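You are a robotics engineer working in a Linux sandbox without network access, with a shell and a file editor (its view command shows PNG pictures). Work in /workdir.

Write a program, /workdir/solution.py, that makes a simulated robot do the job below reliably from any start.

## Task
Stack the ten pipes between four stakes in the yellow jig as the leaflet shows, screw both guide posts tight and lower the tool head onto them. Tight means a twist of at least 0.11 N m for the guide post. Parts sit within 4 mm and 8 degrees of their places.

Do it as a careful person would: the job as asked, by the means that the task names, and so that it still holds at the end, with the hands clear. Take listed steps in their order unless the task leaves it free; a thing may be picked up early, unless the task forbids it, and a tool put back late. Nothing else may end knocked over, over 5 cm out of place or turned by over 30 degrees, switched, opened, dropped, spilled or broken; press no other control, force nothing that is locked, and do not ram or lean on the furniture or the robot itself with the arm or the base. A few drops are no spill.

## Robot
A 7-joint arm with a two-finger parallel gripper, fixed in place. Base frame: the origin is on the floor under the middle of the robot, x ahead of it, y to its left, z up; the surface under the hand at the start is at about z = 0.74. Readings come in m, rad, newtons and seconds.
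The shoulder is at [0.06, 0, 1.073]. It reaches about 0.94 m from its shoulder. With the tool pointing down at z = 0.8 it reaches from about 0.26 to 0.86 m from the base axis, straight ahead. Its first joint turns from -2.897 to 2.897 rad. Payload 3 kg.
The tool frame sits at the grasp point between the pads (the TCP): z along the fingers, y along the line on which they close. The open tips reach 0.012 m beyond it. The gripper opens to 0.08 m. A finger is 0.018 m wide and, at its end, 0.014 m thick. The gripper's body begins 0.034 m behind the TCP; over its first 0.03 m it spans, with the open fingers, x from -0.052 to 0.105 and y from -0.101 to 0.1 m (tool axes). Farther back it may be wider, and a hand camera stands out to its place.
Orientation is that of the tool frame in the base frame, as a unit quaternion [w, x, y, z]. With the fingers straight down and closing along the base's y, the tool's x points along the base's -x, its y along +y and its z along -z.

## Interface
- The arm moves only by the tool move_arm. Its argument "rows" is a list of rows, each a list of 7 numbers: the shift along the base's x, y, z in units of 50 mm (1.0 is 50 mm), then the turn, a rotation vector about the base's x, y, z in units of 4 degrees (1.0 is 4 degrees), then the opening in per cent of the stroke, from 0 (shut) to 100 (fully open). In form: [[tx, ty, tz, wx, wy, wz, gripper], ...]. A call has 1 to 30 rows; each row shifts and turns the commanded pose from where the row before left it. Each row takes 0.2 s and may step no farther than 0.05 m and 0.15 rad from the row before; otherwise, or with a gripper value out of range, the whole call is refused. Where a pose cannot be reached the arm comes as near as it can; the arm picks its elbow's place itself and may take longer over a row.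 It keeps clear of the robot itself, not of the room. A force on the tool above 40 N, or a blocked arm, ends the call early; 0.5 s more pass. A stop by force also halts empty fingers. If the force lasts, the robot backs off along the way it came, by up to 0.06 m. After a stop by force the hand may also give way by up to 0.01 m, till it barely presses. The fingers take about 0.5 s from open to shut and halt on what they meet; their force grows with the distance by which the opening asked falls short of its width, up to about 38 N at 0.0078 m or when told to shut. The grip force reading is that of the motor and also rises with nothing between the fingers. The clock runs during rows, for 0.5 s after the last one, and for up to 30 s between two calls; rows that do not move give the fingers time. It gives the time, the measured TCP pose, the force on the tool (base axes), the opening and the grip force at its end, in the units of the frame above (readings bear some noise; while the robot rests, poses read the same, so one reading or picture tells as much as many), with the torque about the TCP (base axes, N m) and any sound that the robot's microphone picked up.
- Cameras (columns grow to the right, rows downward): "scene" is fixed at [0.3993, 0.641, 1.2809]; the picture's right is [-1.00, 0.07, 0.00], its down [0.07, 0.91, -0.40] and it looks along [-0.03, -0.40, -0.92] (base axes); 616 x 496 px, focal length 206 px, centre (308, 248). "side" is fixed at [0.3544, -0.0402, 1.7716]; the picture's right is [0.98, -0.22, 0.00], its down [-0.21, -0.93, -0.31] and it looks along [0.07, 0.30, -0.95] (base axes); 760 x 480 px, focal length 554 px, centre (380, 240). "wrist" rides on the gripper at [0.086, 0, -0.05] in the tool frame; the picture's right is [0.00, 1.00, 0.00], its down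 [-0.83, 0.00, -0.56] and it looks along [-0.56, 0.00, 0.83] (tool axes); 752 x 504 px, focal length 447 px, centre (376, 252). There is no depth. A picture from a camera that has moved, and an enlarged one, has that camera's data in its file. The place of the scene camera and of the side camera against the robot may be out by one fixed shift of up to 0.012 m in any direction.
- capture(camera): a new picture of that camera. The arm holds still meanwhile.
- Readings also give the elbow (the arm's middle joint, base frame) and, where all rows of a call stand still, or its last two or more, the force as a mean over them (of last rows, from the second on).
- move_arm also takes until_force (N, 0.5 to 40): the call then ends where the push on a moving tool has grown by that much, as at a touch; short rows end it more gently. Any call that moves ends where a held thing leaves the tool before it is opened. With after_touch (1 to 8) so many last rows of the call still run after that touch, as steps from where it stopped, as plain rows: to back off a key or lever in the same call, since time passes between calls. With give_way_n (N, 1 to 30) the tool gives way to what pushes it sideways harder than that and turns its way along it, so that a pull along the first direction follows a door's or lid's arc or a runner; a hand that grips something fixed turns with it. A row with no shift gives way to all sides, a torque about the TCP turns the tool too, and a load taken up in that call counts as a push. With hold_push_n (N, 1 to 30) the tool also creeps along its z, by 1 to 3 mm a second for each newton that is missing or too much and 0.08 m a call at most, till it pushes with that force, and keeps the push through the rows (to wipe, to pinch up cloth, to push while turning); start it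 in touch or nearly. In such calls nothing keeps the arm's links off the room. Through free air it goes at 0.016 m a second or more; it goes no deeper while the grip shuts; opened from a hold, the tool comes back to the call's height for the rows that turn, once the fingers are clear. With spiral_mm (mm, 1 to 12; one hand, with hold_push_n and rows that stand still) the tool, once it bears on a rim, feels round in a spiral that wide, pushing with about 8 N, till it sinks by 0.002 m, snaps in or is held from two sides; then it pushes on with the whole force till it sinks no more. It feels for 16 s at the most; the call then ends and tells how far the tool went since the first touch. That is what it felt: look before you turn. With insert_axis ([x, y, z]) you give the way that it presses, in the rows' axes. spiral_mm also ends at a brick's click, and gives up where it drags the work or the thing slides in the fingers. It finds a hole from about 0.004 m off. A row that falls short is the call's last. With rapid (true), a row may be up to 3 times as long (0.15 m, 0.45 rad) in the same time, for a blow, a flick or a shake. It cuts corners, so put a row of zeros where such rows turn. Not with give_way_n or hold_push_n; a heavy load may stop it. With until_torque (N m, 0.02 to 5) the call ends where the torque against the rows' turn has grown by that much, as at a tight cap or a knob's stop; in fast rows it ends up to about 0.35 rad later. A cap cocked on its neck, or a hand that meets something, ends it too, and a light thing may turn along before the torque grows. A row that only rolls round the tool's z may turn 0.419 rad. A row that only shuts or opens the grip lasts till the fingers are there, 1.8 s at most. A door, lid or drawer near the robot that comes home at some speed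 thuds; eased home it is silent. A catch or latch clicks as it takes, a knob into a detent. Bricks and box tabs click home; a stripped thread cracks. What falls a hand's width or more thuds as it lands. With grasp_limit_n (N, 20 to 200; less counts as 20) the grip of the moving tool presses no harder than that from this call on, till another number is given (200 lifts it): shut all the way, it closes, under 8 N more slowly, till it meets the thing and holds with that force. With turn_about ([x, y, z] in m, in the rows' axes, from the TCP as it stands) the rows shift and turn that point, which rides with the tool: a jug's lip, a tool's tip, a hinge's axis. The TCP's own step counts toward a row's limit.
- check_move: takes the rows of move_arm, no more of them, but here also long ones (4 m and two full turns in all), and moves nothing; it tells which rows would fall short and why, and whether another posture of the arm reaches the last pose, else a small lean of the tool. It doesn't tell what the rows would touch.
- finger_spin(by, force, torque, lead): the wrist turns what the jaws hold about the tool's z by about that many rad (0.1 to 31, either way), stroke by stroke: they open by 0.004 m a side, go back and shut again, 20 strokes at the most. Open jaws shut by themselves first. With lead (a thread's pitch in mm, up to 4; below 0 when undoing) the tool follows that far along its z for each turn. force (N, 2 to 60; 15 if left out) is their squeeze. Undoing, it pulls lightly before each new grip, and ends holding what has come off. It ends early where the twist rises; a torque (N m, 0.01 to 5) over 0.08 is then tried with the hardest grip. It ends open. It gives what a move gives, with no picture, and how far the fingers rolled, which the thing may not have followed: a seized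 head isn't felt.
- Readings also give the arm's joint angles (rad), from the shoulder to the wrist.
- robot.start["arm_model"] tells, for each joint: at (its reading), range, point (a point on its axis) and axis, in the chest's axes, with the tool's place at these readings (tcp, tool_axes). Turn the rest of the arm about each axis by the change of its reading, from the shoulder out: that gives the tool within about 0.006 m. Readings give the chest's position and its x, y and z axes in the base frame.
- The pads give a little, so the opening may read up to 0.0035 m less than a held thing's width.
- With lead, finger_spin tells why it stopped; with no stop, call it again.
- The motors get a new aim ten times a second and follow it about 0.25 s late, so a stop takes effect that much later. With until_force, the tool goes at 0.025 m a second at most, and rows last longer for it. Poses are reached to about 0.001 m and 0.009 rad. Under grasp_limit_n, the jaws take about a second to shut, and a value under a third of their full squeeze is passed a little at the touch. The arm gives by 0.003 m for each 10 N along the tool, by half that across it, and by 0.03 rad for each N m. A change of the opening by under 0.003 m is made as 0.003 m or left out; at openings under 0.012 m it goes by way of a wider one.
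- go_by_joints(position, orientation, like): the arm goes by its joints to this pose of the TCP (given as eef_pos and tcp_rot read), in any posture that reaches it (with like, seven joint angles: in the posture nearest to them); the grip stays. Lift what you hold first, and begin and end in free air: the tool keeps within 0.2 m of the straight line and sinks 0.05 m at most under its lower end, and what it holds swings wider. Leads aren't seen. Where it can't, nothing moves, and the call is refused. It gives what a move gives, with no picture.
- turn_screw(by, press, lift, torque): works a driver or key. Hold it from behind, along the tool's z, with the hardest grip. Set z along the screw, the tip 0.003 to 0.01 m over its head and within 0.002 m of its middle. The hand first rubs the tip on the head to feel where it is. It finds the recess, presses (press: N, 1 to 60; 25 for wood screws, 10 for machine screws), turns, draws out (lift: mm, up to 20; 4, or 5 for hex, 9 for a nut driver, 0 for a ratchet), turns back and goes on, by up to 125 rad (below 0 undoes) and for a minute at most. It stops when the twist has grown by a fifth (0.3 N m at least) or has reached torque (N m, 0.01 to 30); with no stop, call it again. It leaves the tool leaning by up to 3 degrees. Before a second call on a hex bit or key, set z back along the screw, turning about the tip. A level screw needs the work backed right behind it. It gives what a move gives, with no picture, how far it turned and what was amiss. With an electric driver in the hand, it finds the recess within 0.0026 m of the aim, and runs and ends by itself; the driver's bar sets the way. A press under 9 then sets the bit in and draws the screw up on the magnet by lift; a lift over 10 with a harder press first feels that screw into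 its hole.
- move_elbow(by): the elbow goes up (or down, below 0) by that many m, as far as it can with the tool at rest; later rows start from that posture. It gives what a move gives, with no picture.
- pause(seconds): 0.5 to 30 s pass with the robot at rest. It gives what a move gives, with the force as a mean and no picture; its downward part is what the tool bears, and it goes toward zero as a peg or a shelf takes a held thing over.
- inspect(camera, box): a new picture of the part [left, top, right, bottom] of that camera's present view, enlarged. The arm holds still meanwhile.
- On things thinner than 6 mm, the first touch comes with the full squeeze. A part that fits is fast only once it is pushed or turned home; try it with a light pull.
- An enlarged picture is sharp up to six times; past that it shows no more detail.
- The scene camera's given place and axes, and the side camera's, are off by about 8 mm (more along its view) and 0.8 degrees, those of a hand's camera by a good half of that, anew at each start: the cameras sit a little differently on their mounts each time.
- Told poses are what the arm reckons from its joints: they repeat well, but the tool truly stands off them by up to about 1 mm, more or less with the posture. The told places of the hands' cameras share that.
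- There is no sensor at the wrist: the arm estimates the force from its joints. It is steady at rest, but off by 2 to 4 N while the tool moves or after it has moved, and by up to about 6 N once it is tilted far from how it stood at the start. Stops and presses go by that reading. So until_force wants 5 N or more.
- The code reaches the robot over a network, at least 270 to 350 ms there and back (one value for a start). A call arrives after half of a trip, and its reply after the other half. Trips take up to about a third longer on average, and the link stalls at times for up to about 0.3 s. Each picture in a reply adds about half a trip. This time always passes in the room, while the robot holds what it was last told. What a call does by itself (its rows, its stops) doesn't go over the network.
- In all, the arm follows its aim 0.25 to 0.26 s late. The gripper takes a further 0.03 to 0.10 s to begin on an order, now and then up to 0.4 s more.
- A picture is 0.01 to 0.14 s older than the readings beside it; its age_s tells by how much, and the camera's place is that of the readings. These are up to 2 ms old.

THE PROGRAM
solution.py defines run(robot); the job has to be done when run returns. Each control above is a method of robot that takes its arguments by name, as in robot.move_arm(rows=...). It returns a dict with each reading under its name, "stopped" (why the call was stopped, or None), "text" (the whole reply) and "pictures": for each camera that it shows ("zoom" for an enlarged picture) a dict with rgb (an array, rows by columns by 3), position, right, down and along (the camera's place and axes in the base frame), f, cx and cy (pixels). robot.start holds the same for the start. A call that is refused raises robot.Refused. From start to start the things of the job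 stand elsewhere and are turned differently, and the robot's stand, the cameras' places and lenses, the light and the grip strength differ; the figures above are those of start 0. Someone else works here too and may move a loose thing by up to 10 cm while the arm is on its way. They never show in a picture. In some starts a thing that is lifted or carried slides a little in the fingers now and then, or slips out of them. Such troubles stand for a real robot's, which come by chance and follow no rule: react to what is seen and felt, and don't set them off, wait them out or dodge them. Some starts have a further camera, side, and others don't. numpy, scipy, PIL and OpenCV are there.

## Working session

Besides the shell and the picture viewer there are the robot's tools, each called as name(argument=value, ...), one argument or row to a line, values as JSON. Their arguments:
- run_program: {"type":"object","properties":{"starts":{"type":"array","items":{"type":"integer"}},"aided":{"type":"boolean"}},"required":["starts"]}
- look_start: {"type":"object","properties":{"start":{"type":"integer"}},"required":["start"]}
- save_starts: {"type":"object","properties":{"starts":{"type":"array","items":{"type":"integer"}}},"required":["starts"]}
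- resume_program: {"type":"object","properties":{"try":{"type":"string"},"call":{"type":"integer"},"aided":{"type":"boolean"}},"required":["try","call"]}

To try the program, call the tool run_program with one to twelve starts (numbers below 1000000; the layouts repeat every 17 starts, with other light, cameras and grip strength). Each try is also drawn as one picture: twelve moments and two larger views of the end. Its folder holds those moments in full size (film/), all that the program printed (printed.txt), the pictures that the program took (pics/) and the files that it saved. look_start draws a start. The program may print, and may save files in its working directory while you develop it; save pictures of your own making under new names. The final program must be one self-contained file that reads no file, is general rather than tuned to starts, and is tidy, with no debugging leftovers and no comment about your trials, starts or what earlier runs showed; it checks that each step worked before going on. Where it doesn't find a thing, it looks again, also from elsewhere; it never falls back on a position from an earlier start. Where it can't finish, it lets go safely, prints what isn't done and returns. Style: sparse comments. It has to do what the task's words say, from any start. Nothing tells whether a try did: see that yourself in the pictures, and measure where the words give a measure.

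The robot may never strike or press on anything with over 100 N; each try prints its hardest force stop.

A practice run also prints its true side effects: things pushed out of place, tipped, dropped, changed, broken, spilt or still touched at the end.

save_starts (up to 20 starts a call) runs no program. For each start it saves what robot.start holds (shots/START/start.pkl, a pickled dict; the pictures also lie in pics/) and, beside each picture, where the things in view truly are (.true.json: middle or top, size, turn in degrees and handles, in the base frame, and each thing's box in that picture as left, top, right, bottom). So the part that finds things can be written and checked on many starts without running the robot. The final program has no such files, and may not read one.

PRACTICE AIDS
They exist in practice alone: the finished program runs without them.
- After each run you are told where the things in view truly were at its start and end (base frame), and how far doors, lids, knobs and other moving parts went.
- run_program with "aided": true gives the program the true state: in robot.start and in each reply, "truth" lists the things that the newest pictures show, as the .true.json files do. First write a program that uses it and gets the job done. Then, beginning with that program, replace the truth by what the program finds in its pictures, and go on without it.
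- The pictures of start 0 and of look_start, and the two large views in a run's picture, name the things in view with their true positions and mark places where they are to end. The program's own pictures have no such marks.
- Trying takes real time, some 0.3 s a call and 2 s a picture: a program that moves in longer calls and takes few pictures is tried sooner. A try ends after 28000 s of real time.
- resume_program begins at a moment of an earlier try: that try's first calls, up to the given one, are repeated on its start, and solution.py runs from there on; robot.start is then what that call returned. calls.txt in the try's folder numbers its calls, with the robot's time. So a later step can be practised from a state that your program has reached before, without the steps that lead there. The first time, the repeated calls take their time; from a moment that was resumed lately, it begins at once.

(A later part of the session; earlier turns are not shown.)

```bash
cd /workdir && ls && wc -l src/*.py && cat src/a_geom.py src/b_kit.py
```

```text
build.py
cal.pkl
cal003.npy
colstat.py
data.py
dev.py
dimfit.py
drops.py
dump.py
ed.py
exp2.py
exp_full.py
exp_tip.py
exp_tq.py
lib0.py
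lib1.py
m1.py
m2.py
m3.py
m4.py
meas.py
mock.py
offs.py
par.sh
pics
rep.py
runs
sheet.py
shots
show.py
solution.py
src
start0
t1.py
t2.py
t3.py
t_bias.py
t_cal.py
t_case.py
t_col.py
t_confirm.py
t_cover.py
t_dims.py
t_hand.py
t_head.py
t_held.py
t_inhand.py
t_lost.py
t_map.py
t_mask.py
t_mouth.py
t_plan.py
t_search.py
t_true.py
t_width.py
tail.py
v
  191 src/a_geom.py
  125 src/b_kit.py
  296 src/c_vision.py
  152 src/d_arm.py
  269 src/e_plan.py
  442 src/f_job.py
 1475 total
"""Builds the pipe stack in the yellow jig: stakes, pipes 4-3-2-1, guide posts, tool head."""
import re
from collections import Counter, namedtuple
from contextlib import suppress
from functools import lru_cache

import cv2
import numpy as np
from scipy.sparse.csgraph import dijkstra
from scipy.spatial.transform import Rotation

X, Y, Z = np.eye(3)
DEG = np.pi / 180
TABLE = 0.74
SHOULDER = np.array([0.06, 0, 1.073])


class Trouble(Exception):
    """The job can't be finished."""


class Upset(Exception):
    """A step went wrong; the bench has to be looked over before going on."""


# ---------------------------------------------------------------- geometry

def unit(v):
    return v / np.maximum(np.linalg.norm(v, axis=-1, keepdims=True), 1e-9)


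def dot(a, b):
    return np.einsum("...i,...i", a, b)


def angle(a, b):
    return np.arccos(np.clip(dot(unit(a), unit(b)), -1, 1))


def pose(shift=(0, 0, 0), turn=(0, 0, 0)):
    """4x4 poses from shifts and rotation vectors, one or many."""
    shift, turn = np.broadcast_arrays(np.asarray(shift, float), np.asarray(turn, float))
    T = np.zeros(shift.shape[:-1] + (4, 4))
    T[..., :3, :3] = Rotation.from_rotvec(turn.reshape(-1, 3).copy()).as_matrix().reshape(shift.shape + (3,))
    T[..., :3, 3], T[..., 3, 3] = shift, 1
    return T


def origin(T):
    return T[..., :3, 3]


def axis(T, k=2):
    return T[..., :3, k]


def rotated(T, v):
    return v @ np.swapaxes(T[..., :3, :3], -1, -2)


def placed(T, points):
    return rotated(T, points) + (origin(T)[..., None, :] if T.ndim > 2 else origin(T))


def shifted(T, by):
    return pose(by) @ T


def turned(T, by, about=None):
    about = origin(T) if about is None else about
    return pose(about, by) @ pose(-about) @ T


def swing(a, b):
    """The shortest rotation vector that takes direction a to b."""
    return unit(np.cross(a, b) + 1e-7 * X) * angle(a, b)[..., None]


def turn_between(A, B):
    return Rotation.from_matrix(B[:3, :3] @ A[:3, :3].T).as_rotvec()


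def steps(low, high, step):
    return np.linspace(low, high, int(np.ceil((high - low) / step - 1e-6)) + 1)


def grid(*ranges):
    return np.stack(np.meshgrid(*ranges, indexing="ij"), -1).reshape(-1, len(ranges))


# ---------------------------------------------------------------- shapes

PLAIN, YELLOW, BLUE, STEEL, BLACK, RED = range(6)
Solid = namedtuple("Solid", "centre half radius tint bore drawn")


def box(centre, size, tint=PLAIN, drawn=True):
    return Solid(np.array(centre, float), np.array(size) / 2, 0, tint, 0, drawn)


def rod(low, high, width, tint=PLAIN, at=(0, 0), bore=0, drawn=True):
    half = np.array([width, width, high - low]) / 2
    return Solid(np.array([*at, (low + high) / 2]), half, width / 2, tint, bore / 2, drawn)


def edge_samples(solid, spacing):
    """Rows of point, tangent, the two faces' normals, outline radius and tint."""
    def along(half):
        count = max(2, round(2 * half / spacing))
        return (2 * (np.arange(count) + 0.5) / count - 1) * half

    def row(point, tangent, first, second, radius=0):
        return [*(solid.centre + point), *tangent, *first, *second, radius, solid.tint]

    half, rows = solid.half, []
    if solid.radius:
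        rows += [row(z * Z, side * Z, 0 * Z, 0 * Z, solid.radius) for side in (1, -1) for z in along(half[2])]
        for a in np.arange(20) * np.pi / 10:
            out = np.cos(a) * X + np.sin(a) * Y
            for cap in (Z, -Z):
                rows.append(row(solid.radius * out + half * cap, np.cross(Z, out), cap, out))
                if solid.bore:
                    rows.append(row(solid.bore * out + half * cap, np.cross(Z, out), cap, cap))
    else:
        for run, first, second in ((X, Y, Z), (Y, Z, X), (Z, X, Y)):
            for a, b in grid((1, -1), (1, -1)):
                corner = half * (a * first + b * second)
                rows += [row(corner + s * run, run, a * first, b * second) for s in along(half @ run)]
    return rows


class Shape:
    """A rigid thing made of boxes and of rods along its z."""

    def __init__(self, solids, spacing=0.005):
        self.solids = solids
        self.centres = np.array([s.centre for s in solids])
        self.halves = np.array([s.half for s in solids])
        self.radii = np.array([s.radius for s in solids])
        self.low, self.high = (self.centres - self.halves).min(0), (self.centres + self.halves).max(0)
        rows = np.array([r for s in solids if s.drawn for r in edge_samples(s, spacing)]).reshape(-1, 14)
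        lifted = rows[:, :3] + rows[:, 12:13] * Y + 2e-4 * (rows[:, 6:9] + rows[:, 9:12])
        self.edges = rows[self.distance(lifted) > -1e-4]

    def distance(self, points):
        q = abs(points[..., None, :] - self.centres) - self.halves
        a, b, up = q[..., 0] + self.radii, q[..., 1] + self.radii, q[..., 2]
        side = np.hypot(np.maximum(a, 0), np.maximum(b, 0)) + np.minimum(np.maximum(a, b), 0) - self.radii
        return (np.hypot(np.maximum(side, 0), np.maximum(up, 0)) + np.minimum(np.maximum(side, up), 0)).min(-1)

    def surface(self, spacing):
        """Points spread over the faces."""
        points = []
        for s in self.solids:
            block = grid(*(steps(-h, h, spacing) for h in s.half))
            block = block[(abs(block) > s.half - 1e-6).any(1)]
            if s.radius:
                block[:, :2] *= s.radius / np.maximum(np.hypot(block[:, 0], block[:, 1]), s.radius)[:, None]
            points.append(block + s.centre)
        points = np.concatenate(points)
        return points[self.distance(points) > -1e-3]

    def outline(self, T, eye, pick=slice(None)):
        """The edges at pose(s) T as an eye sees them: points, outward normals, weights, which are rims, tints."""
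        rows = self.edges[pick]
        point, tangent, first, second, radius = rows[:, :3], rows[:, 3:6], rows[:, 6:9], rows[:, 9:12], rows[:, 12]
        sight = dot(np.swapaxes(T[..., :3, :3], -1, -2), (eye - origin(T))[..., None, :])[..., None, :] - point
        across = np.cross(tangent, sight)
        gap = np.maximum(np.sqrt(dot(across, across)), 0.02)
        normal = across * (np.where(dot(across, first + second) < 0, -1, 1) / gap)[..., None]
        front, back = dot(sight, first) > 0, dot(sight, second) > 0
        weight = (front | back | (radius > 0)) * gap / np.sqrt(dot(sight, sight))
        point = point + normal * (radius * (1 + (radius / gap) ** 2 / 2))[..., None]
        return placed(T, point), rotated(T, normal), weight, (front ^ back) | (radius > 0), rows[:, 13].astype(int)


class Thing:
    def __init__(self, shape, T, kind=None):
        self.shape, self.pose, self.kind = shape, T, kind

    def reaches_into(self, low, high):
        middle = placed(self.pose, (self.shape.low + self.shape.high) / 2)
        half = abs(self.pose[:3, :3]) @ (self.shape.high - self.shape.low) / 2
        return (middle - half < high).all() and (middle + half > low).all()

    def distance(self, points, cap=0.03):
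        local = placed(np.linalg.inv(self.pose), points)
        near = ((local > self.shape.low - cap) & (local < self.shape.high + cap)).all(-1)
        gap = np.full(near.shape, cap)
        gap[near] = np.minimum(self.shape.distance(local[near]), cap)
        return gap
# ---------------------------------------------------------------- the hand

DOWN = pose(turn=np.pi * Y)
SIDES = (1, -1)
HAND_BODY = Shape([
    box((0, 0, -0.045), (0.042, 0.202, 0.022)),
    box((0, 0, -0.076), (0.064, 0.202, 0.048)),
    box((-0.04, 0, -0.075), (0.024, 0.036, 0.05)),
    box((0.068, 0, -0.068), (0.074, 0.05, 0.054)),
    rod(-0.2, -0.1, 0.1)], 0.1).surface(0.01)


@lru_cache(None)
def hand_points(opening):
    """Points on the hand in the tool frame, and the extra room that each of them wants."""
    fingers = Shape([box((0, side * (opening / 2 + thick / 2), z), (wide, thick, 0.024)) for side in SIDES
                     for wide, thick, z in ((0.018, 0.014, 0), (0.021, 0.026, -0.024))], 0.1).surface(0.006)
    return np.r_[fingers, HAND_BODY], np.repeat([0, 0.003], [len(fingers), len(HAND_BODY)])


def backed(T, by):
    return T @ pose(-np.multiply.outer(by, Z))


# ---------------------------------------------------------------- the kit

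Grasp = namedtuple("Grasp", "pose width opening cost exact")


def grasps(width, alongs, pitches, cost=0.0, exact=True, gaps=(0.006,)):
    """Tool poses in a part's frame, closing along its y. Only exact ones show the part well enough to seat it."""
    made = []
    for along, pitch, depth, gap in grid(alongs, np.array(pitches) * DEG, (0, 0.004, 0.007, 0.01), gaps):
        corner = 0.012 * abs(np.sin(pitch)) + 0.009 * abs(np.cos(pitch))
        if depth == 0 or (width < 0.04 and abs(pitch) > 40 * DEG and depth < corner - 0.0043):
            T = pose((-depth * np.sign(pitch), 0, along)) @ DOWN @ pose(turn=-pitch * Y)
            made.append(Grasp(T, width, width + 2 * gap, cost + 80 * depth + 400 * (gaps[0] - gap), exact))
    return made


def directions(step, lowest):
    """Poses whose z axes cover the sky down to that far from the zenith."""
    return pose(turn=[tilt * (np.cos(a) * X + np.sin(a) * Y) for tilt in steps(0, lowest * DEG, step * DEG)
                      for a in steps(0, 2 * np.pi, step * DEG / (np.sin(tilt) + 1e-3))[1:]])


class Kind:
    """A sort of part: how it looks, how it can lie and how it can be held.

    scores are the agreements that find such a part, and that confirm one; sag is how far it can slide in the grip."""

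    def __init__(self, name, count, solids, tint, girth, scores, holds, guesses, twins, lying, slide=0.004, sag=0.0):
        self.name, self.count, self.shape, self.tint, self.girth = name, count, Shape(solids), tint, girth
        self.sure, self.likely = scores
        self.guesses, self.twins, self.lying, self.slide = guesses, twins, lying, slide
        self.sag, self.round = sag, len(twins) > 2
        self.long_axis = 2 if self.round else 1
        self.wobble = np.array([5, 5, 0 if self.round else 5])
        self.reach = min(girth / 4, 0.006)
        self.skin = self.shape.surface(0.008)
        self.core = np.outer(np.linspace(self.shape.low[2], self.shape.high[2], 12)[1:-1], Z)
        self.grasps = [g for g in holds if self.shape.distance(
            placed(backed(g.pose, steps(0, 0.03, 0.01)), hand_points(g.opening)[0])).min() > 0.0015]


SPINS = pose(turn=np.outer(np.r_[steps(-165, 180, 15), 7, -7, 22, -22, 26, -26], DEG * Z))
EITHER_END = np.r_[SPINS, pose(turn=np.pi * X) @ SPINS]
END_TO_END = pose(turn=np.pi / 2 * Y) @ pose(turn=np.pi / 2 * Z)
TOP_DOWN, TIGHT = (0, 6, 12, 18, 25, 32), (0.006, 0.003)


def flat(height):
    return [pose(height * Z, np.pi / 2 * Y)]


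STAKE = Kind(
    "stake", 4, [rod(-0.0357, 0.0357, 0.0118, BLUE), rod(-0.0375, 0.0375, 0.008, BLUE, drawn=False)],
    BLUE, 0.012, (0.33, 0.22),
    grasps(0.012, [0.0125], TOP_DOWN) + grasps(0.012, [0.0235], TOP_DOWN, 0.8)
    + grasps(0.012, (0.028, 0.02, 0.012, 0.004), (42, 48, 55), 0.5, gaps=TIGHT)
    + grasps(0.012, (0, 0.012, 0.022), (90, 70, -70, -90), 0.5, False, TIGHT)
    + grasps(0.012, [0.03], (90, 70, -70, -90), 2.5, False, TIGHT)
    + [Grasp(pose((-depth, aside, 0)) @ END_TO_END, 0.075, 0.08, 1 + 400 * depth + 200 * abs(aside), False)
       for depth, aside in grid((0.007, 0.0088), (0, 0.004, -0.004, 0.007, -0.007))],
    directions(12, 90), EITHER_END, flat(0.006), slide=0.02, sag=0.027)
PIPE = Kind(
    "pipe", 10, [rod(-0.0697, 0.0697, 0.0335, STEEL, bore=0.026)], STEEL, 0.034, (0.33, 0.21),
    [Grasp(pose((-0.0045, 0, along)) @ DOWN @ pose(turn=-np.pi / 2 * Y), 0.0337, 0.0337 + 2 * gap,
           60 * abs(along + 0.004) + 400 * (0.006 - gap), True)
     for along, gap in grid((-0.004, 0.004, -0.012, 0.016, -0.024), TIGHT)]
    + grasps(0.0337, (0.04, 0.058), (0, 25, 48, 70, 90, -90), 2, False),
    directions(12, 90), EITHER_END, flat(0.017), slide=0.035)
POST = Kind(
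    "guide post", 2, [rod(-0.1285, -0.1175, 0.01), rod(-0.1175, 0.0393, 0.0158), rod(-0.014, 0.014, 0.0236, BLACK),
                      rod(0.0393, 0.067, 0.01), rod(0.067, 0.0705, 0.005, drawn=False)],
    BLACK, 0.024, (0.3, 0.19),
    grasps(0.016, [0.0395], TOP_DOWN)
    + grasps(0.024, [0], (55, 60, 66, 73), 0.5, gaps=TIGHT)
    + grasps(0.016, [0.036], (42, 50), 3, gaps=TIGHT)
    + grasps(0.024, [0], (90, -70, -90), 0.8, False, TIGHT)
    + grasps(0.016, (-0.03, -0.045, -0.06), (90, 72, -72, -90), 0.5, False, TIGHT),
    directions(5, 115), SPINS, flat(0.012), sag=0.027)
HEAD_RESTS = [pose(height * Z, turn * DEG * Y) for height, turn in ((0.065, 0), (0.024, 90), (0.022, 180))]
HEAD_ANGLES = grid(steps(9, 180, 9), steps(-45, 45, 15), steps(30, 360, 30))
HEAD = Kind(
    "tool head", 1, [box((0, 0, 0), (0.0443, 0.0587, 0.0424), RED), box((0, 0, -0.026), (0.0178, 0.226, 0.0074)),
                     box((0, 0, -0.0328), (0.05, 0.056, 0.004)), box((0, 0, -0.05), (0.041, 0.04, 0.03), BLACK),
                     *(rod(-0.0294, -0.0164, 0.024, at=(0, side * 0.124), bore=0.0113) for side in SIDES)],
    RED, 0.055, (0.38, 0.35), grasps(0.06, [0.006], steps(-140, 140, 10), gaps=(0.01,)),
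    pose(turn=Rotation.from_euler("ZXY", HEAD_ANGLES * DEG).as_rotvec()),
    pose(turn=[0 * Z, np.pi * Z]), HEAD_RESTS)
KINDS = PIPE, STAKE, HEAD, POST

# The jig's frame: x along its plate, y away from the robot, z = 0 on top of the plate.
PLATE = 0.01
JIG = Shape([box((0, 0, -PLATE / 2), (0.2995, 0.1497, PLATE), YELLOW),
             *(rod(0, 0.0217, 0.03, at=(side * 0.124, 0), bore=0.01) for side in SIDES),
             *(rod(0, 0.0217, 0.024, YELLOW, at=at, bore=0.012) for at in grid((0.083, -0.083), (0.045, -0.045))),
             *(box((0, side * 0.045, 0.013), (0.14, 0.02, 0.026), drawn=False) for side in SIDES)], 0.008)
BEVEL = Shape([box((0, 0, 0.006), (0.2975, 0.1477, 0.012))], 1)
LEAFLET = Shape([box(0 * Z, (0.8, 0.1, 0.32))], 1)
CLUTTER = Shape([box((0, 0.44, 0.1), (1.6, 0.4, 0.2)), box((-0.8, 0, 0.1), (0.38, 0.8, 0.2))], 1)
SOCKET = Shape([box((0, 0, 0.003), (0.04, 0.065, 0.006), drawn=False), rod(0, 0.0245, 0.024)])
CRADLE = Shape([box((side * 0.045, 0, high / 2), (wide, long, high)) for side in SIDES
                for wide, long, high in ((0.026, 0.064, 0.0065), (0.021, 0.034, 0.025))], 0.1)
```

```bash
cd /workdir && cat src/d_arm.py
```

```text
# ---------------------------------------------------------------- the arm

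UPPER_ARM, FOREARM, LONGEST_SPAN, ARM_RADIUS = 0.3266, 0.3928, 0.712, 0.06
MIDDLE_YAW = 45 * DEG


def wrist_of(T):
    """For tool poses: the way from shoulder to wrist, the level direction of reach, and the forearm's slope."""
    flange = origin(T) - 0.207 * axis(T) - SHOULDER
    out = unit(flange * (1, 1, 0))
    wrist = flange + 0.088 * unit(np.cross(np.cross(Z, out), axis(T)))
    span = np.linalg.norm(wrist, axis=-1)
    dip = np.arccos(np.clip((FOREARM ** 2 + span ** 2 - UPPER_ARM ** 2) / (2 * FOREARM * span), -1, 1))
    return wrist, out, np.arcsin(wrist[..., 2] / span) - dip


def forearm_points(T):
    """The middles of balls that make up the wrist and the forearm."""
    wrist, out, slope = wrist_of(T)
    along = out * np.cos(slope) + Z * np.sin(slope)
    return SHOULDER + wrist + grid((0, -0.07, -0.14), (-0.025, 0.025, 0.075)) @ np.array([along, np.cross(Z, out)])


def polar(T):
    """Tool poses as radius, bearing, height, tilt about x and y, and yaw from the middle of the last joint's range."""
    x, y, z = np.moveaxis(origin(T) - SHOULDER * X, -1, 0)
    bearing, tilt = np.arctan2(y, x), swing(-Z, axis(T))
    back = -axis(pose(turn=-tilt) @ T, 0)
    yaw = (np.arctan2(back[..., 1], back[..., 0]) - bearing - MIDDLE_YAW + np.pi) % (2 * np.pi) - np.pi
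    return np.stack([np.hypot(x, y), bearing, z, tilt[..., 0], tilt[..., 1], yaw], -1)


def cartesian(q):
    radius, bearing, z, tilt_x, tilt_y, yaw = q.T
    point = np.c_[radius * np.cos(bearing), radius * np.sin(bearing), z] + SHOULDER * X
    return pose(point, np.c_[tilt_x, tilt_y, 0 * z]) @ pose(turn=np.outer(yaw + bearing + MIDDLE_YAW, Z)) @ DOWN


def strain(T):
    """How awkward tool poses are for the arm; infinite where they are out of its reach."""
    (wrist, out, slope), q = wrist_of(T), polar(T)
    span, tilt, yaw = np.linalg.norm(wrist, axis=-1), np.hypot(q[..., 3], q[..., 4]), abs(q[..., 5])
    bend = slope + 78 * DEG - np.arctan2(dot(axis(T), out), -T[..., 2, 2])
    cost = 1.5 * tilt ** 2 + 0.05 * yaw ** 2 + 0.6 * ramp(span, 0.68, LONGEST_SPAN) ** 2 + 5 * ramp(-bend, 0.15, 0.9)
    return np.where((span > LONGEST_SPAN) | (span < 0.27) | (yaw > 150 * DEG) | (tilt > 95 * DEG), np.inf, cost)


def eased(count):
    return (1 - np.cos(np.linspace(0, np.pi, int(np.ceil(count * np.pi / 2)) + 1)[1:, None])) / 2


def way(start, goal, height):
    """Three runs of poses: up to a height, across, and down to the goal; drawn in where the arm is too short."""
    corners, legs = polar(np.array([start, start, goal, goal])), []
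    corners[1:3, 2] = height
    for a, b in zip(corners, corners[1:]):
        d = b - a
        length, turn = np.linalg.norm(d[:3] * (1, max(a[0], b[0]), 1)), np.linalg.norm([d[3], d[4], d[1] + d[5]])
        poses = cartesian(a + d * eased(max(length / 0.04, turn / 0.12, 0.1)))
        wrist, out, _ = wrist_of(poses)
        excess = np.maximum(np.linalg.norm(wrist, axis=1, keepdims=True) - LONGEST_SPAN, 0)
        legs.append(shifted(poses, -1.1 * excess * out))
    return legs


class Arm:
    def __init__(self, robot):
        self.robot, self.reading, self.opening = robot, robot.start, 0.08
        self.aim, self.camera = self.pose, Camera()

    @property
    def pose(self):
        return pose(self.reading["eef_pos"], Rotation.from_quat(np.roll(self.reading["tcp_rot"], -1)).as_rotvec())

    def look(self):
        return View(self.robot.capture(camera="wrist")["pictures"]["wrist"], self.camera, rows=380)

    def rows(self, poses):
        return [[*np.r_[(origin(b) - origin(a)) / 0.05, turn_between(a, b) / (4 * DEG)].tolist(),
                 min(self.opening / 0.0008, 100)] for a, b in zip([self.aim, *poses], poses)]

    def reaches(self, poses):
        """Whether the robot says that it can pass through these poses."""
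        try:
            return "fall short" not in self.robot.check_move(rows=self.rows(poses))["text"]
        except self.robot.Refused:
            return False

    def order(self, control, **arguments):
        """Runs a control after which the arm stays wherever it ends; returns why it was stopped."""
        self.reading = getattr(self.robot, control)(**arguments)
        self.aim = self.pose
        return self.reading["stopped"]

    def run(self, poses, **guard):
        """One call through a few poses; returns whether it came to the last."""
        stopped = self.order("move_arm", rows=self.rows(poses), **guard)
        if stopped and (not guard or "left the tool" in stopped):
            raise Upset(stopped)
        shift, turn = origin(poses[-1]) - origin(self.aim), turn_between(self.aim, poses[-1])
        if stopped or np.linalg.norm(shift) > 0.004 or np.linalg.norm(turn) > 0.025:
            return False
        self.aim = shifted(turned(self.aim, 0.8 * turn), 0.8 * shift)
        return True

    def line(self, goal, step):
        shift, turn = origin(goal) - origin(self.aim), turn_between(self.aim, goal)
        parts = eased(max(np.linalg.norm(shift) / step, np.linalg.norm(turn) / 0.12, 0.1))
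        return [shifted(turned(self.aim, part * turn), part * shift) for part in parts]

    def follow(self, poses):
        for some in np.array_split(poses, 1 + len(poses) // 30):
            if not self.run(some):
                near = np.linalg.norm(origin(some[-1]) - origin(self.aim)) < 0.1
                if not (near and self.run(self.line(some[-1], 0.03)[:30])):
                    self.unwind(0.15)
                    raise Upset("the arm fell short")

    def move(self, goal, step=0.03):
        self.follow(self.line(goal, step))

    def feel(self, goal, step=0.03):
        """Goes straight and slowly till the goal or a touch; returns how far short it ended."""
        self.run(self.line(goal, step), until_force=7.5)
        return np.linalg.norm(origin(goal) - origin(self.pose))

    def grip(self, opening):
        self.opening, aim = opening, self.aim
        if not self.order("move_arm", rows=self.rows([aim])):
            self.aim = aim
        return self.reading["width"]

    def wiggle_down(self, radius):
        self.order("move_arm", rows=self.rows([self.aim] * 5), hold_push_n=9, spiral_mm=radius, insert_axis=[0, 0, -1])

    def twist(self, by, torque):
        """Screws in what is between the fingers; returns whether the torque was reached, and the angle rolled."""
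        stopped = self.order("finger_spin", by=by, force=30, torque=torque, lead=1.5)
        rolled = re.search(r"fingers rolled: (\S+)", self.reading["text"])
        return "rose to the torque" in (stopped or ""), float(rolled[1]) if rolled else 0.0

    def unwind(self, rise=0.0):
        """Takes the arm, in free air, back to its plain posture if it has left that."""
        joints = self.reading["joint angles"]
        if abs(joints[2]) > 0.7 or abs(joints[4]) > 1.3:
            _, bearing, _, _, _, yaw = polar(self.pose)
            plain = [bearing, 0, 0, 2.1, 0, 1.1, -yaw - MIDDLE_YAW]
            try:
                self.order("go_by_joints", position=(origin(self.pose) + rise * Z).tolist(),
                           orientation=list(self.reading["tcp_rot"]), like=[float(a) for a in plain])
            except self.robot.Refused:
                self.order("move_elbow", by=0.3)
```

```bash
cd /workdir && cat src/e_plan.py
```

```text
# ---------------------------------------------------------------- planning

HOVER = 0.08
POINTINGS = (directions(20, 40)[:, None] @ SPINS[2:24:3] @ DOWN).reshape(-1, 4, 4)
Hold = namedtuple("Hold", "grasp source start spot goal")


def squared(T):
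    """The pose turned about its z so that its x points down, or ahead if it stands."""
    x, y, _ = rotated(T[:3, :3].T, X if abs(T[2, 2]) > 0.9 else -Z)
    return T @ pose(turn=np.arctan2(y, x) * Z)


class Spot:
    """A pose in which a part is taken or let go, depth deep in a socket or on a pin, and the pose it then rests in.

    At a snug spot there is just room for the hand, in the poses given by twins, among the parts already seated."""

    def __init__(self, kind, T, depth=0.0, rest=None, snug=False, touch=True, pull=0 * Z):
        if kind.round and not snug:
            T = squared(T)
        self.kind, self.pose, self.depth, self.snug, self.touch, self.pull = kind, T, depth, snug, touch, pull
        self.hover = depth + 0.018 + (kind.sag if depth else 0)
        self.rest = T if rest is None else rest
        self.twins = pose(turn=[0 * X, np.pi * X]) if snug else kind.twins
        self.body = Thing(kind.shape, self.rest, kind)
        self.part = None

    def holds(self, part):
        off, k = origin(part.pose) - origin(self.rest), self.kind.long_axis
        if self.snug:
            off = off - axis(self.rest) * np.clip(off @ axis(self.rest), -0.02, 0.02)
        return (part.kind is self.kind and np.linalg.norm(off[:2]) < 0.006 and abs(off[2]) < 0.009
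                and abs(axis(part.pose, k) @ axis(self.rest, k)) > 0.99
                and (part.kind is not HEAD or part.pose[2, 2] > 0.99))

    def around(self, tool):
        """The tool poses on the way in and out."""
        raised = shifted(tool, self.pull + np.outer((0, 0.3, 0.6, 1), self.hover * Z))
        return np.r_[[tool], backed(tool, steps(0.015, HOVER, 0.02)), raised]

    def blockers(self, grasp, tool, parts):
        hand = placed(self.around(tool), hand_points(grasp.opening)[0])
        return [part for part in parts if gaps(hand, [part], cap=0.004)[1:].min(initial=1) < 0.0035]

    def error(self):
        return abs((origin(self.part.pose) - origin(self.rest)) @ axis(self.rest))

    def hand_above(self, offset):
        """The easier of the two upright tool poses along a lying pipe, moved from its middle in the tool's axes."""
        tools = self.rest @ self.twins @ DOWN @ pose(turn=-np.pi / 2 * Y) @ pose(offset)
        return tools[strain(tools).argmin()]


def gaps(points, things, room=0.0, cap=0.03):
    """The least distance from the points to the table, and to each thing near them."""
    low, high = points.reshape(-1, 3).min(0) - cap, points.reshape(-1, 3).max(0) + cap
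    near = [thing for thing in things if thing.reaches_into(low, high)]
    return np.array([(d - room).min() for d in (points[..., 2] - TABLE, *(t.distance(points, cap) for t in near))])


class Stop:
    """All ways for the hand to be at a spot, by grasp and twin, with costs that are worked out when needed."""

    def __init__(self, spot, things, arriving=True, movable=()):
        self.spot, self.things, self.movable, self.grasps = spot, things, movable, spot.kind.grasps
        self.tools = (spot.pose @ spot.twins)[None] @ np.array([grasp.pose for grasp in self.grasps])[:, None]
        self.costs = strain(self.tools)
        corners = np.r_[grid((0.021, -0.021), (0.101, -0.101), [-0.034]), grid((0.009, -0.009), (0.022, -0.022), [0.012])]
        self.costs[placed(self.tools, corners)[..., 2].min(-1) < TABLE] = np.inf
        if arriving and (spot.depth or spot.snug):
            self.costs[[not grasp.exact for grasp in self.grasps]] = np.inf
        self.checked = ~np.isfinite(self.costs)

    def crowding(self, grasp, tool):
        points, room = hand_points(grasp.opening)
        if gaps(placed(tool, points), self.things, room, 0.005).min() < 0.0005:
            return np.inf
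        around = self.spot.around(tool)
        hand = gaps(placed(around, points), self.things, room, 0.012)
        arm = gaps(forearm_points(tool), self.things, ARM_RADIUS, 0.1)
        if min(hand.min(), arm.min()) < 0.0005 or np.isinf(strain(around)).any():
            return np.inf
        return (ramp(hand[0], 0.003, 0) + 3 * np.sum(ramp(hand[1:], 0.008, 0) ** 2) + 5 * np.sum(ramp(arm, 0.04, 0) ** 2)
                + 5 * len(self.spot.blockers(grasp, tool, self.movable)))

    def settle(self, g):
        """Finds the best twin for a grasp; returns whether that was known already."""
        known = True
        while not self.checked[g, t := self.costs[g].argmin()]:
            self.costs[g, t] += self.crowding(self.grasps[g], self.tools[g, t])
            self.checked[g, t], known = True, False
        return known

    def best(self, g):
        t = self.costs[g].argmin()
        return self.spot.pose @ self.spot.twins[t], self.tools[g, t]

    def avoid(self, tool, cost=np.inf):
        """Makes the poses that are like this one dearer."""
        alike = (angle(axis(self.tools), axis(tool)) < 5 * DEG) & (angle(axis(self.tools, 0), axis(tool, 0)) < 20 * DEG)
        self.costs[alike & (np.linalg.norm(origin(self.tools) - origin(tool), axis=-1) < 0.03)] += cost
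        self.checked |= np.isinf(self.costs)


def cheapest(stops, goals):
    """The first hop, as stop and grasp, on the cheapest way from stop 0 to one of the last so many stops."""
    grasp_costs = np.array([grasp.cost for grasp in stops[0].grasps]) + 4
    places = np.array([origin(stop.spot.pose) for stop in stops])
    distances = np.linalg.norm(places[:, None] - places, axis=-1)
    ends = np.array([stop.costs.min(1) for stop in stops])
    for _ in range(1500):
        hops = ends[:, None] + (ends + grasp_costs)
        totals, before = dijkstra(hops.min(2) + distances, indices=0, return_predecessors=True)
        last = len(stops) - goals + totals[-goals:].argmin()
        if totals[last] > 45:
            break
        known = True
        while last:
            pair = before[last], last
            g, last = hops[pair].argmin(), pair[0]
            for k in pair:
                known &= stops[k].settle(g)
                ends[k, g] = stops[k].costs[g].min()
        if known:
            return stops[pair[1]], g
    return None


class Bench:
    """What is known to be on the bench. Its frame is the jig's, on the table."""

    def __init__(self, jig):
        self.jig, self.frame = jig, jig.pose @ pose(-PLATE * Z)
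        leaflet = pose((0, 0.163, 0), -30 * DEG * X) @ pose((0, 0.05, 0.16))
        self.fixtures = [jig, Thing(BEVEL, self.frame), Thing(LEAFLET, self.frame @ leaflet), Thing(CLUTTER, self.frame)]
        self.parts, self.laid_out, self.homes, self.seats = [], [], [], list(self.plan())

    def plan(self):
        """The seats in the leaflet's order."""
        on_jig = self.jig.pose
        for y, x in grid((0.045, -0.045), (0.083, -0.083)):
            yield Spot(STAKE, on_jig @ pose((x, y, 0.039)), depth=0.0205)
        lying = pose(turn=-np.pi / 2 * X) @ pose(turn=np.pi / 2 * Z)
        for row, count in enumerate((4, 3, 2, 1)):
            for k in range(count):
                rest = np.array([((count - 1) / 2 - k) * 0.0387, 0, 0.04 + 0.0276 * row])
                # The fingers don't fit between two pipes: one is set down a little aside and rolls home,
                # and the last of a row is let go just over its place from a hand that leans outward.
                last = k > 0 and k == count - 1 and row == 0
                aside = (0, 0, 0.0085) if last else (-0.012, 0, 0.0053 if row else 0.0073) if k else (0, 0, 0)
                yield Spot(PIPE, on_jig @ pose(rest + aside, -27 * DEG * Y * last) @ lying,
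                           rest=on_jig @ pose(rest) @ lying, snug=True, touch=not last)
        for x in (-0.124, 0.124):
            yield Spot(POST, on_jig @ pose((x, 0, 0.145)), depth=0.0055, rest=on_jig @ pose((x, 0, 0.1425)))
        yield Spot(HEAD, on_jig @ pose((0, 0, 0.2115), np.pi / 2 * Z), depth=0.029)

    def point(self, x, y, height=0.0):
        return placed(self.frame, np.array([x, y, height]))

    def contains(self, points):
        return (abs(placed(np.linalg.inv(self.frame), points)[:, :2]) < (0.52, 0.19)).all()

    def things(self, *but):
        return [thing for thing in self.fixtures + self.parts if thing not in but]

    def seated(self):
        return [seat.part for seat in self.seats if seat.part]

    def loose(self):
        return [part for part in self.parts if part not in self.seated()]

    def missing(self, kind):
        return kind.count - sum(part.kind is kind for part in self.parts)

    def note_holders(self):
        """Adds the racks and sockets under the parts as they were laid out."""
        self.laid_out = list(self.parts)
        places = placed(np.linalg.inv(self.frame), np.array([origin(part.pose) for part in self.parts]))
        for part, (x, y, z) in zip(self.parts, places):
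            under = self.frame @ pose((places[abs(places[:, 0] - x) < 0.015, 0].mean(), y, 0))
            if part.kind is PIPE and z > 0.025:
                self.fixtures.append(Thing(CRADLE, under))
            elif part.kind in (STAKE, POST) and abs(part.pose[2, 2]) > 0.98:
                self.fixtures.append(Thing(SOCKET, under))
                self.homes.append(Spot(part.kind, part.pose, depth=0.018 if part.kind is STAKE else 0.0105))

    def match(self):
        """Settles which parts are in their seats."""
        for seat in self.seats:
            seat.part = next((part for part in self.parts if seat.holds(part)), None)

    def in_the_way(self, part):
        return gaps(placed(part.pose, part.kind.skin), [seat.body for seat in self.seats])[1:].min(initial=1) < 0.008

    @staticmethod
    def covering(part, others, moved=0 * Z):
        above = placed(shifted(part.pose, moved + np.outer((0.01, 0.02, 0.035), Z)), part.kind.skin)
        return [other for other in others if other is not part and gaps(above, [other]).min() < -0.002]

    def source(self, part):
        """The part's spot, with the pull that gets it out from under the stack; None if it is trapped."""
        if not self.covering(part, self.seated()):
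            depth = max([spot.depth for spot in self.homes + self.seats if spot.holds(part)], default=0.0)
            return Spot(part.kind, part.pose, depth)
        for length in sorted(steps(-0.14, 0.14, 0.01), key=abs)[3:]:
            pull = length * axis(part.pose, part.kind.long_axis) + 0.002 * Z
            swept = placed(shifted(part.pose, np.outer(steps(0.1, 1, 0.1), pull)), part.kind.skin)
            if (gaps(swept, self.things(part)).min() > -0.003
                    and not self.covering(part, self.seated(), pull * (1 - 0.01 / abs(length)))):
                return Spot(part.kind, part.pose, pull=pull)
        return None

    def rests(self, part, poses):
        """Free spots for the part: its kind's empty sockets, and the table between the fixtures."""
        kind, others = part.kind, [other for other in self.parts if other is not part]
        spots = [home for home in self.homes if home.kind is kind and not home.holds(part)
                 and gaps(placed(home.pose, kind.skin), others).min() > 0.004]
        keep_off, free = self.things(part) + [seat.body for seat in self.seats], []
        for x, y, yaw in grid(steps(-0.5, 0.48, 0.035), steps(-0.155, 0.125, 0.04), steps(0, 270, 90) * DEG):
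            for lying in poses:
                T = self.frame @ pose((x, y, 0), yaw * Z) @ lying
                skin = placed(T, kind.skin[::2])
                if self.contains(skin):
                    free.append((gaps(skin, keep_off, cap=0.06)[1:].min(initial=0.06), T))
        for room, T in sorted(free, key=lambda f: -f[0]):
            if room > 0.015 and not any(np.linalg.norm(origin(T) - origin(spot.pose)) < 0.08 and
                                        np.linalg.norm(turn_between(T, spot.pose)) < 0.1 for spot in spots):
                spots.append(Spot(kind, T))
        return spots

    def pushes(self, part):
        """Level pushes on a lying rod, as point, inward normal and shift; first those toward the most open ground."""
        kind, T, others, found = part.kind, squared(part.pose), self.things(part), []
        ends = {1: kind.shape.low[2], -1: kind.shape.high[2]}
        for side, turn, length in grid(SIDES, (0, 35, -35), (0.025, 0.05)):
            on_end = grid([0], (0, 0.006, -0.006), [ends[side]])
            on_side = grid([0], [-side * kind.girth / 2], (0, 0.7 * ends[1], 0.7 * ends[-1]))
            for points, inward in ((on_end, side * Z), (on_side, side * Y)):
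                inward = unit(rotated(T, inward) * (1, 1, 0))
                shift = length * rotated(pose(turn=turn * DEG * Z), inward)
                swept = placed(shifted(T, np.outer(steps(0.2, 1, 0.2), shift) + 0.002 * Z), kind.skin)
                if self.contains(swept[-1]) and gaps(swept, others).min() > -0.0015:
                    above = placed(shifted(T, shift + np.outer((0.02, 0.06), Z)), kind.core)
                    room = np.min([other.distance(above, 0.06) for other in others], 0).mean()
                    found += [(room, point, inward, shift) for point in placed(T, points)]
        return [push[1:] for push in sorted(found, key=lambda push: -push[0])]

    def strokes(self, part):
        """For each push that the shut fingertips have room for, the tool's first and last pose."""
        (hand, room), others = hand_points(0), self.things(part)
        for point, inward, shift in self.pushes(part):
            tools = pose(turn=np.arctan2(inward[1], inward[0]) * Z) @ POINTINGS @ pose(-0.012 * Z)
            tips = placed(tools, hand[hand[:, 2] > -0.013])
            height = tips[..., 2] - tips[..., 2].min(1, keepdims=True)
            ahead = np.where(height < 0.0035 + part.kind.girth / 2, tips @ inward, -1).max(1)
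            tools = shifted(tools, point - np.outer(ahead + 0.004, inward) - np.outer(tips[..., 2].min(1) + 0.0035, Z))
            costs = strain(tools) + strain(shifted(tools, shift))
            for tool in tools[np.argsort(costs)[:np.isfinite(costs).sum()]]:
                passed = shifted(tool, np.outer(steps(0, 1, 0.25), shift))
                checks = (tool, [part, *others]), (passed, others), (backed(passed[::4, None], (0.03, 0.06)), others)
                if (all(gaps(placed(poses, hand), things, room, 0.005).min() > 0.0012 for poses, things in checks)
                        and gaps(forearm_points(tool), others, ARM_RADIUS, 0.1).min() > 0.01):
                    yield tool, passed[-1]
                    break

    def stop(self, part, spot, arriving=True, movable=()):
        beside = [self.jig, *self.seated()] if spot.snug else []
        return Stop(spot, self.things(part, *beside, *movable), arriving, movable)
```

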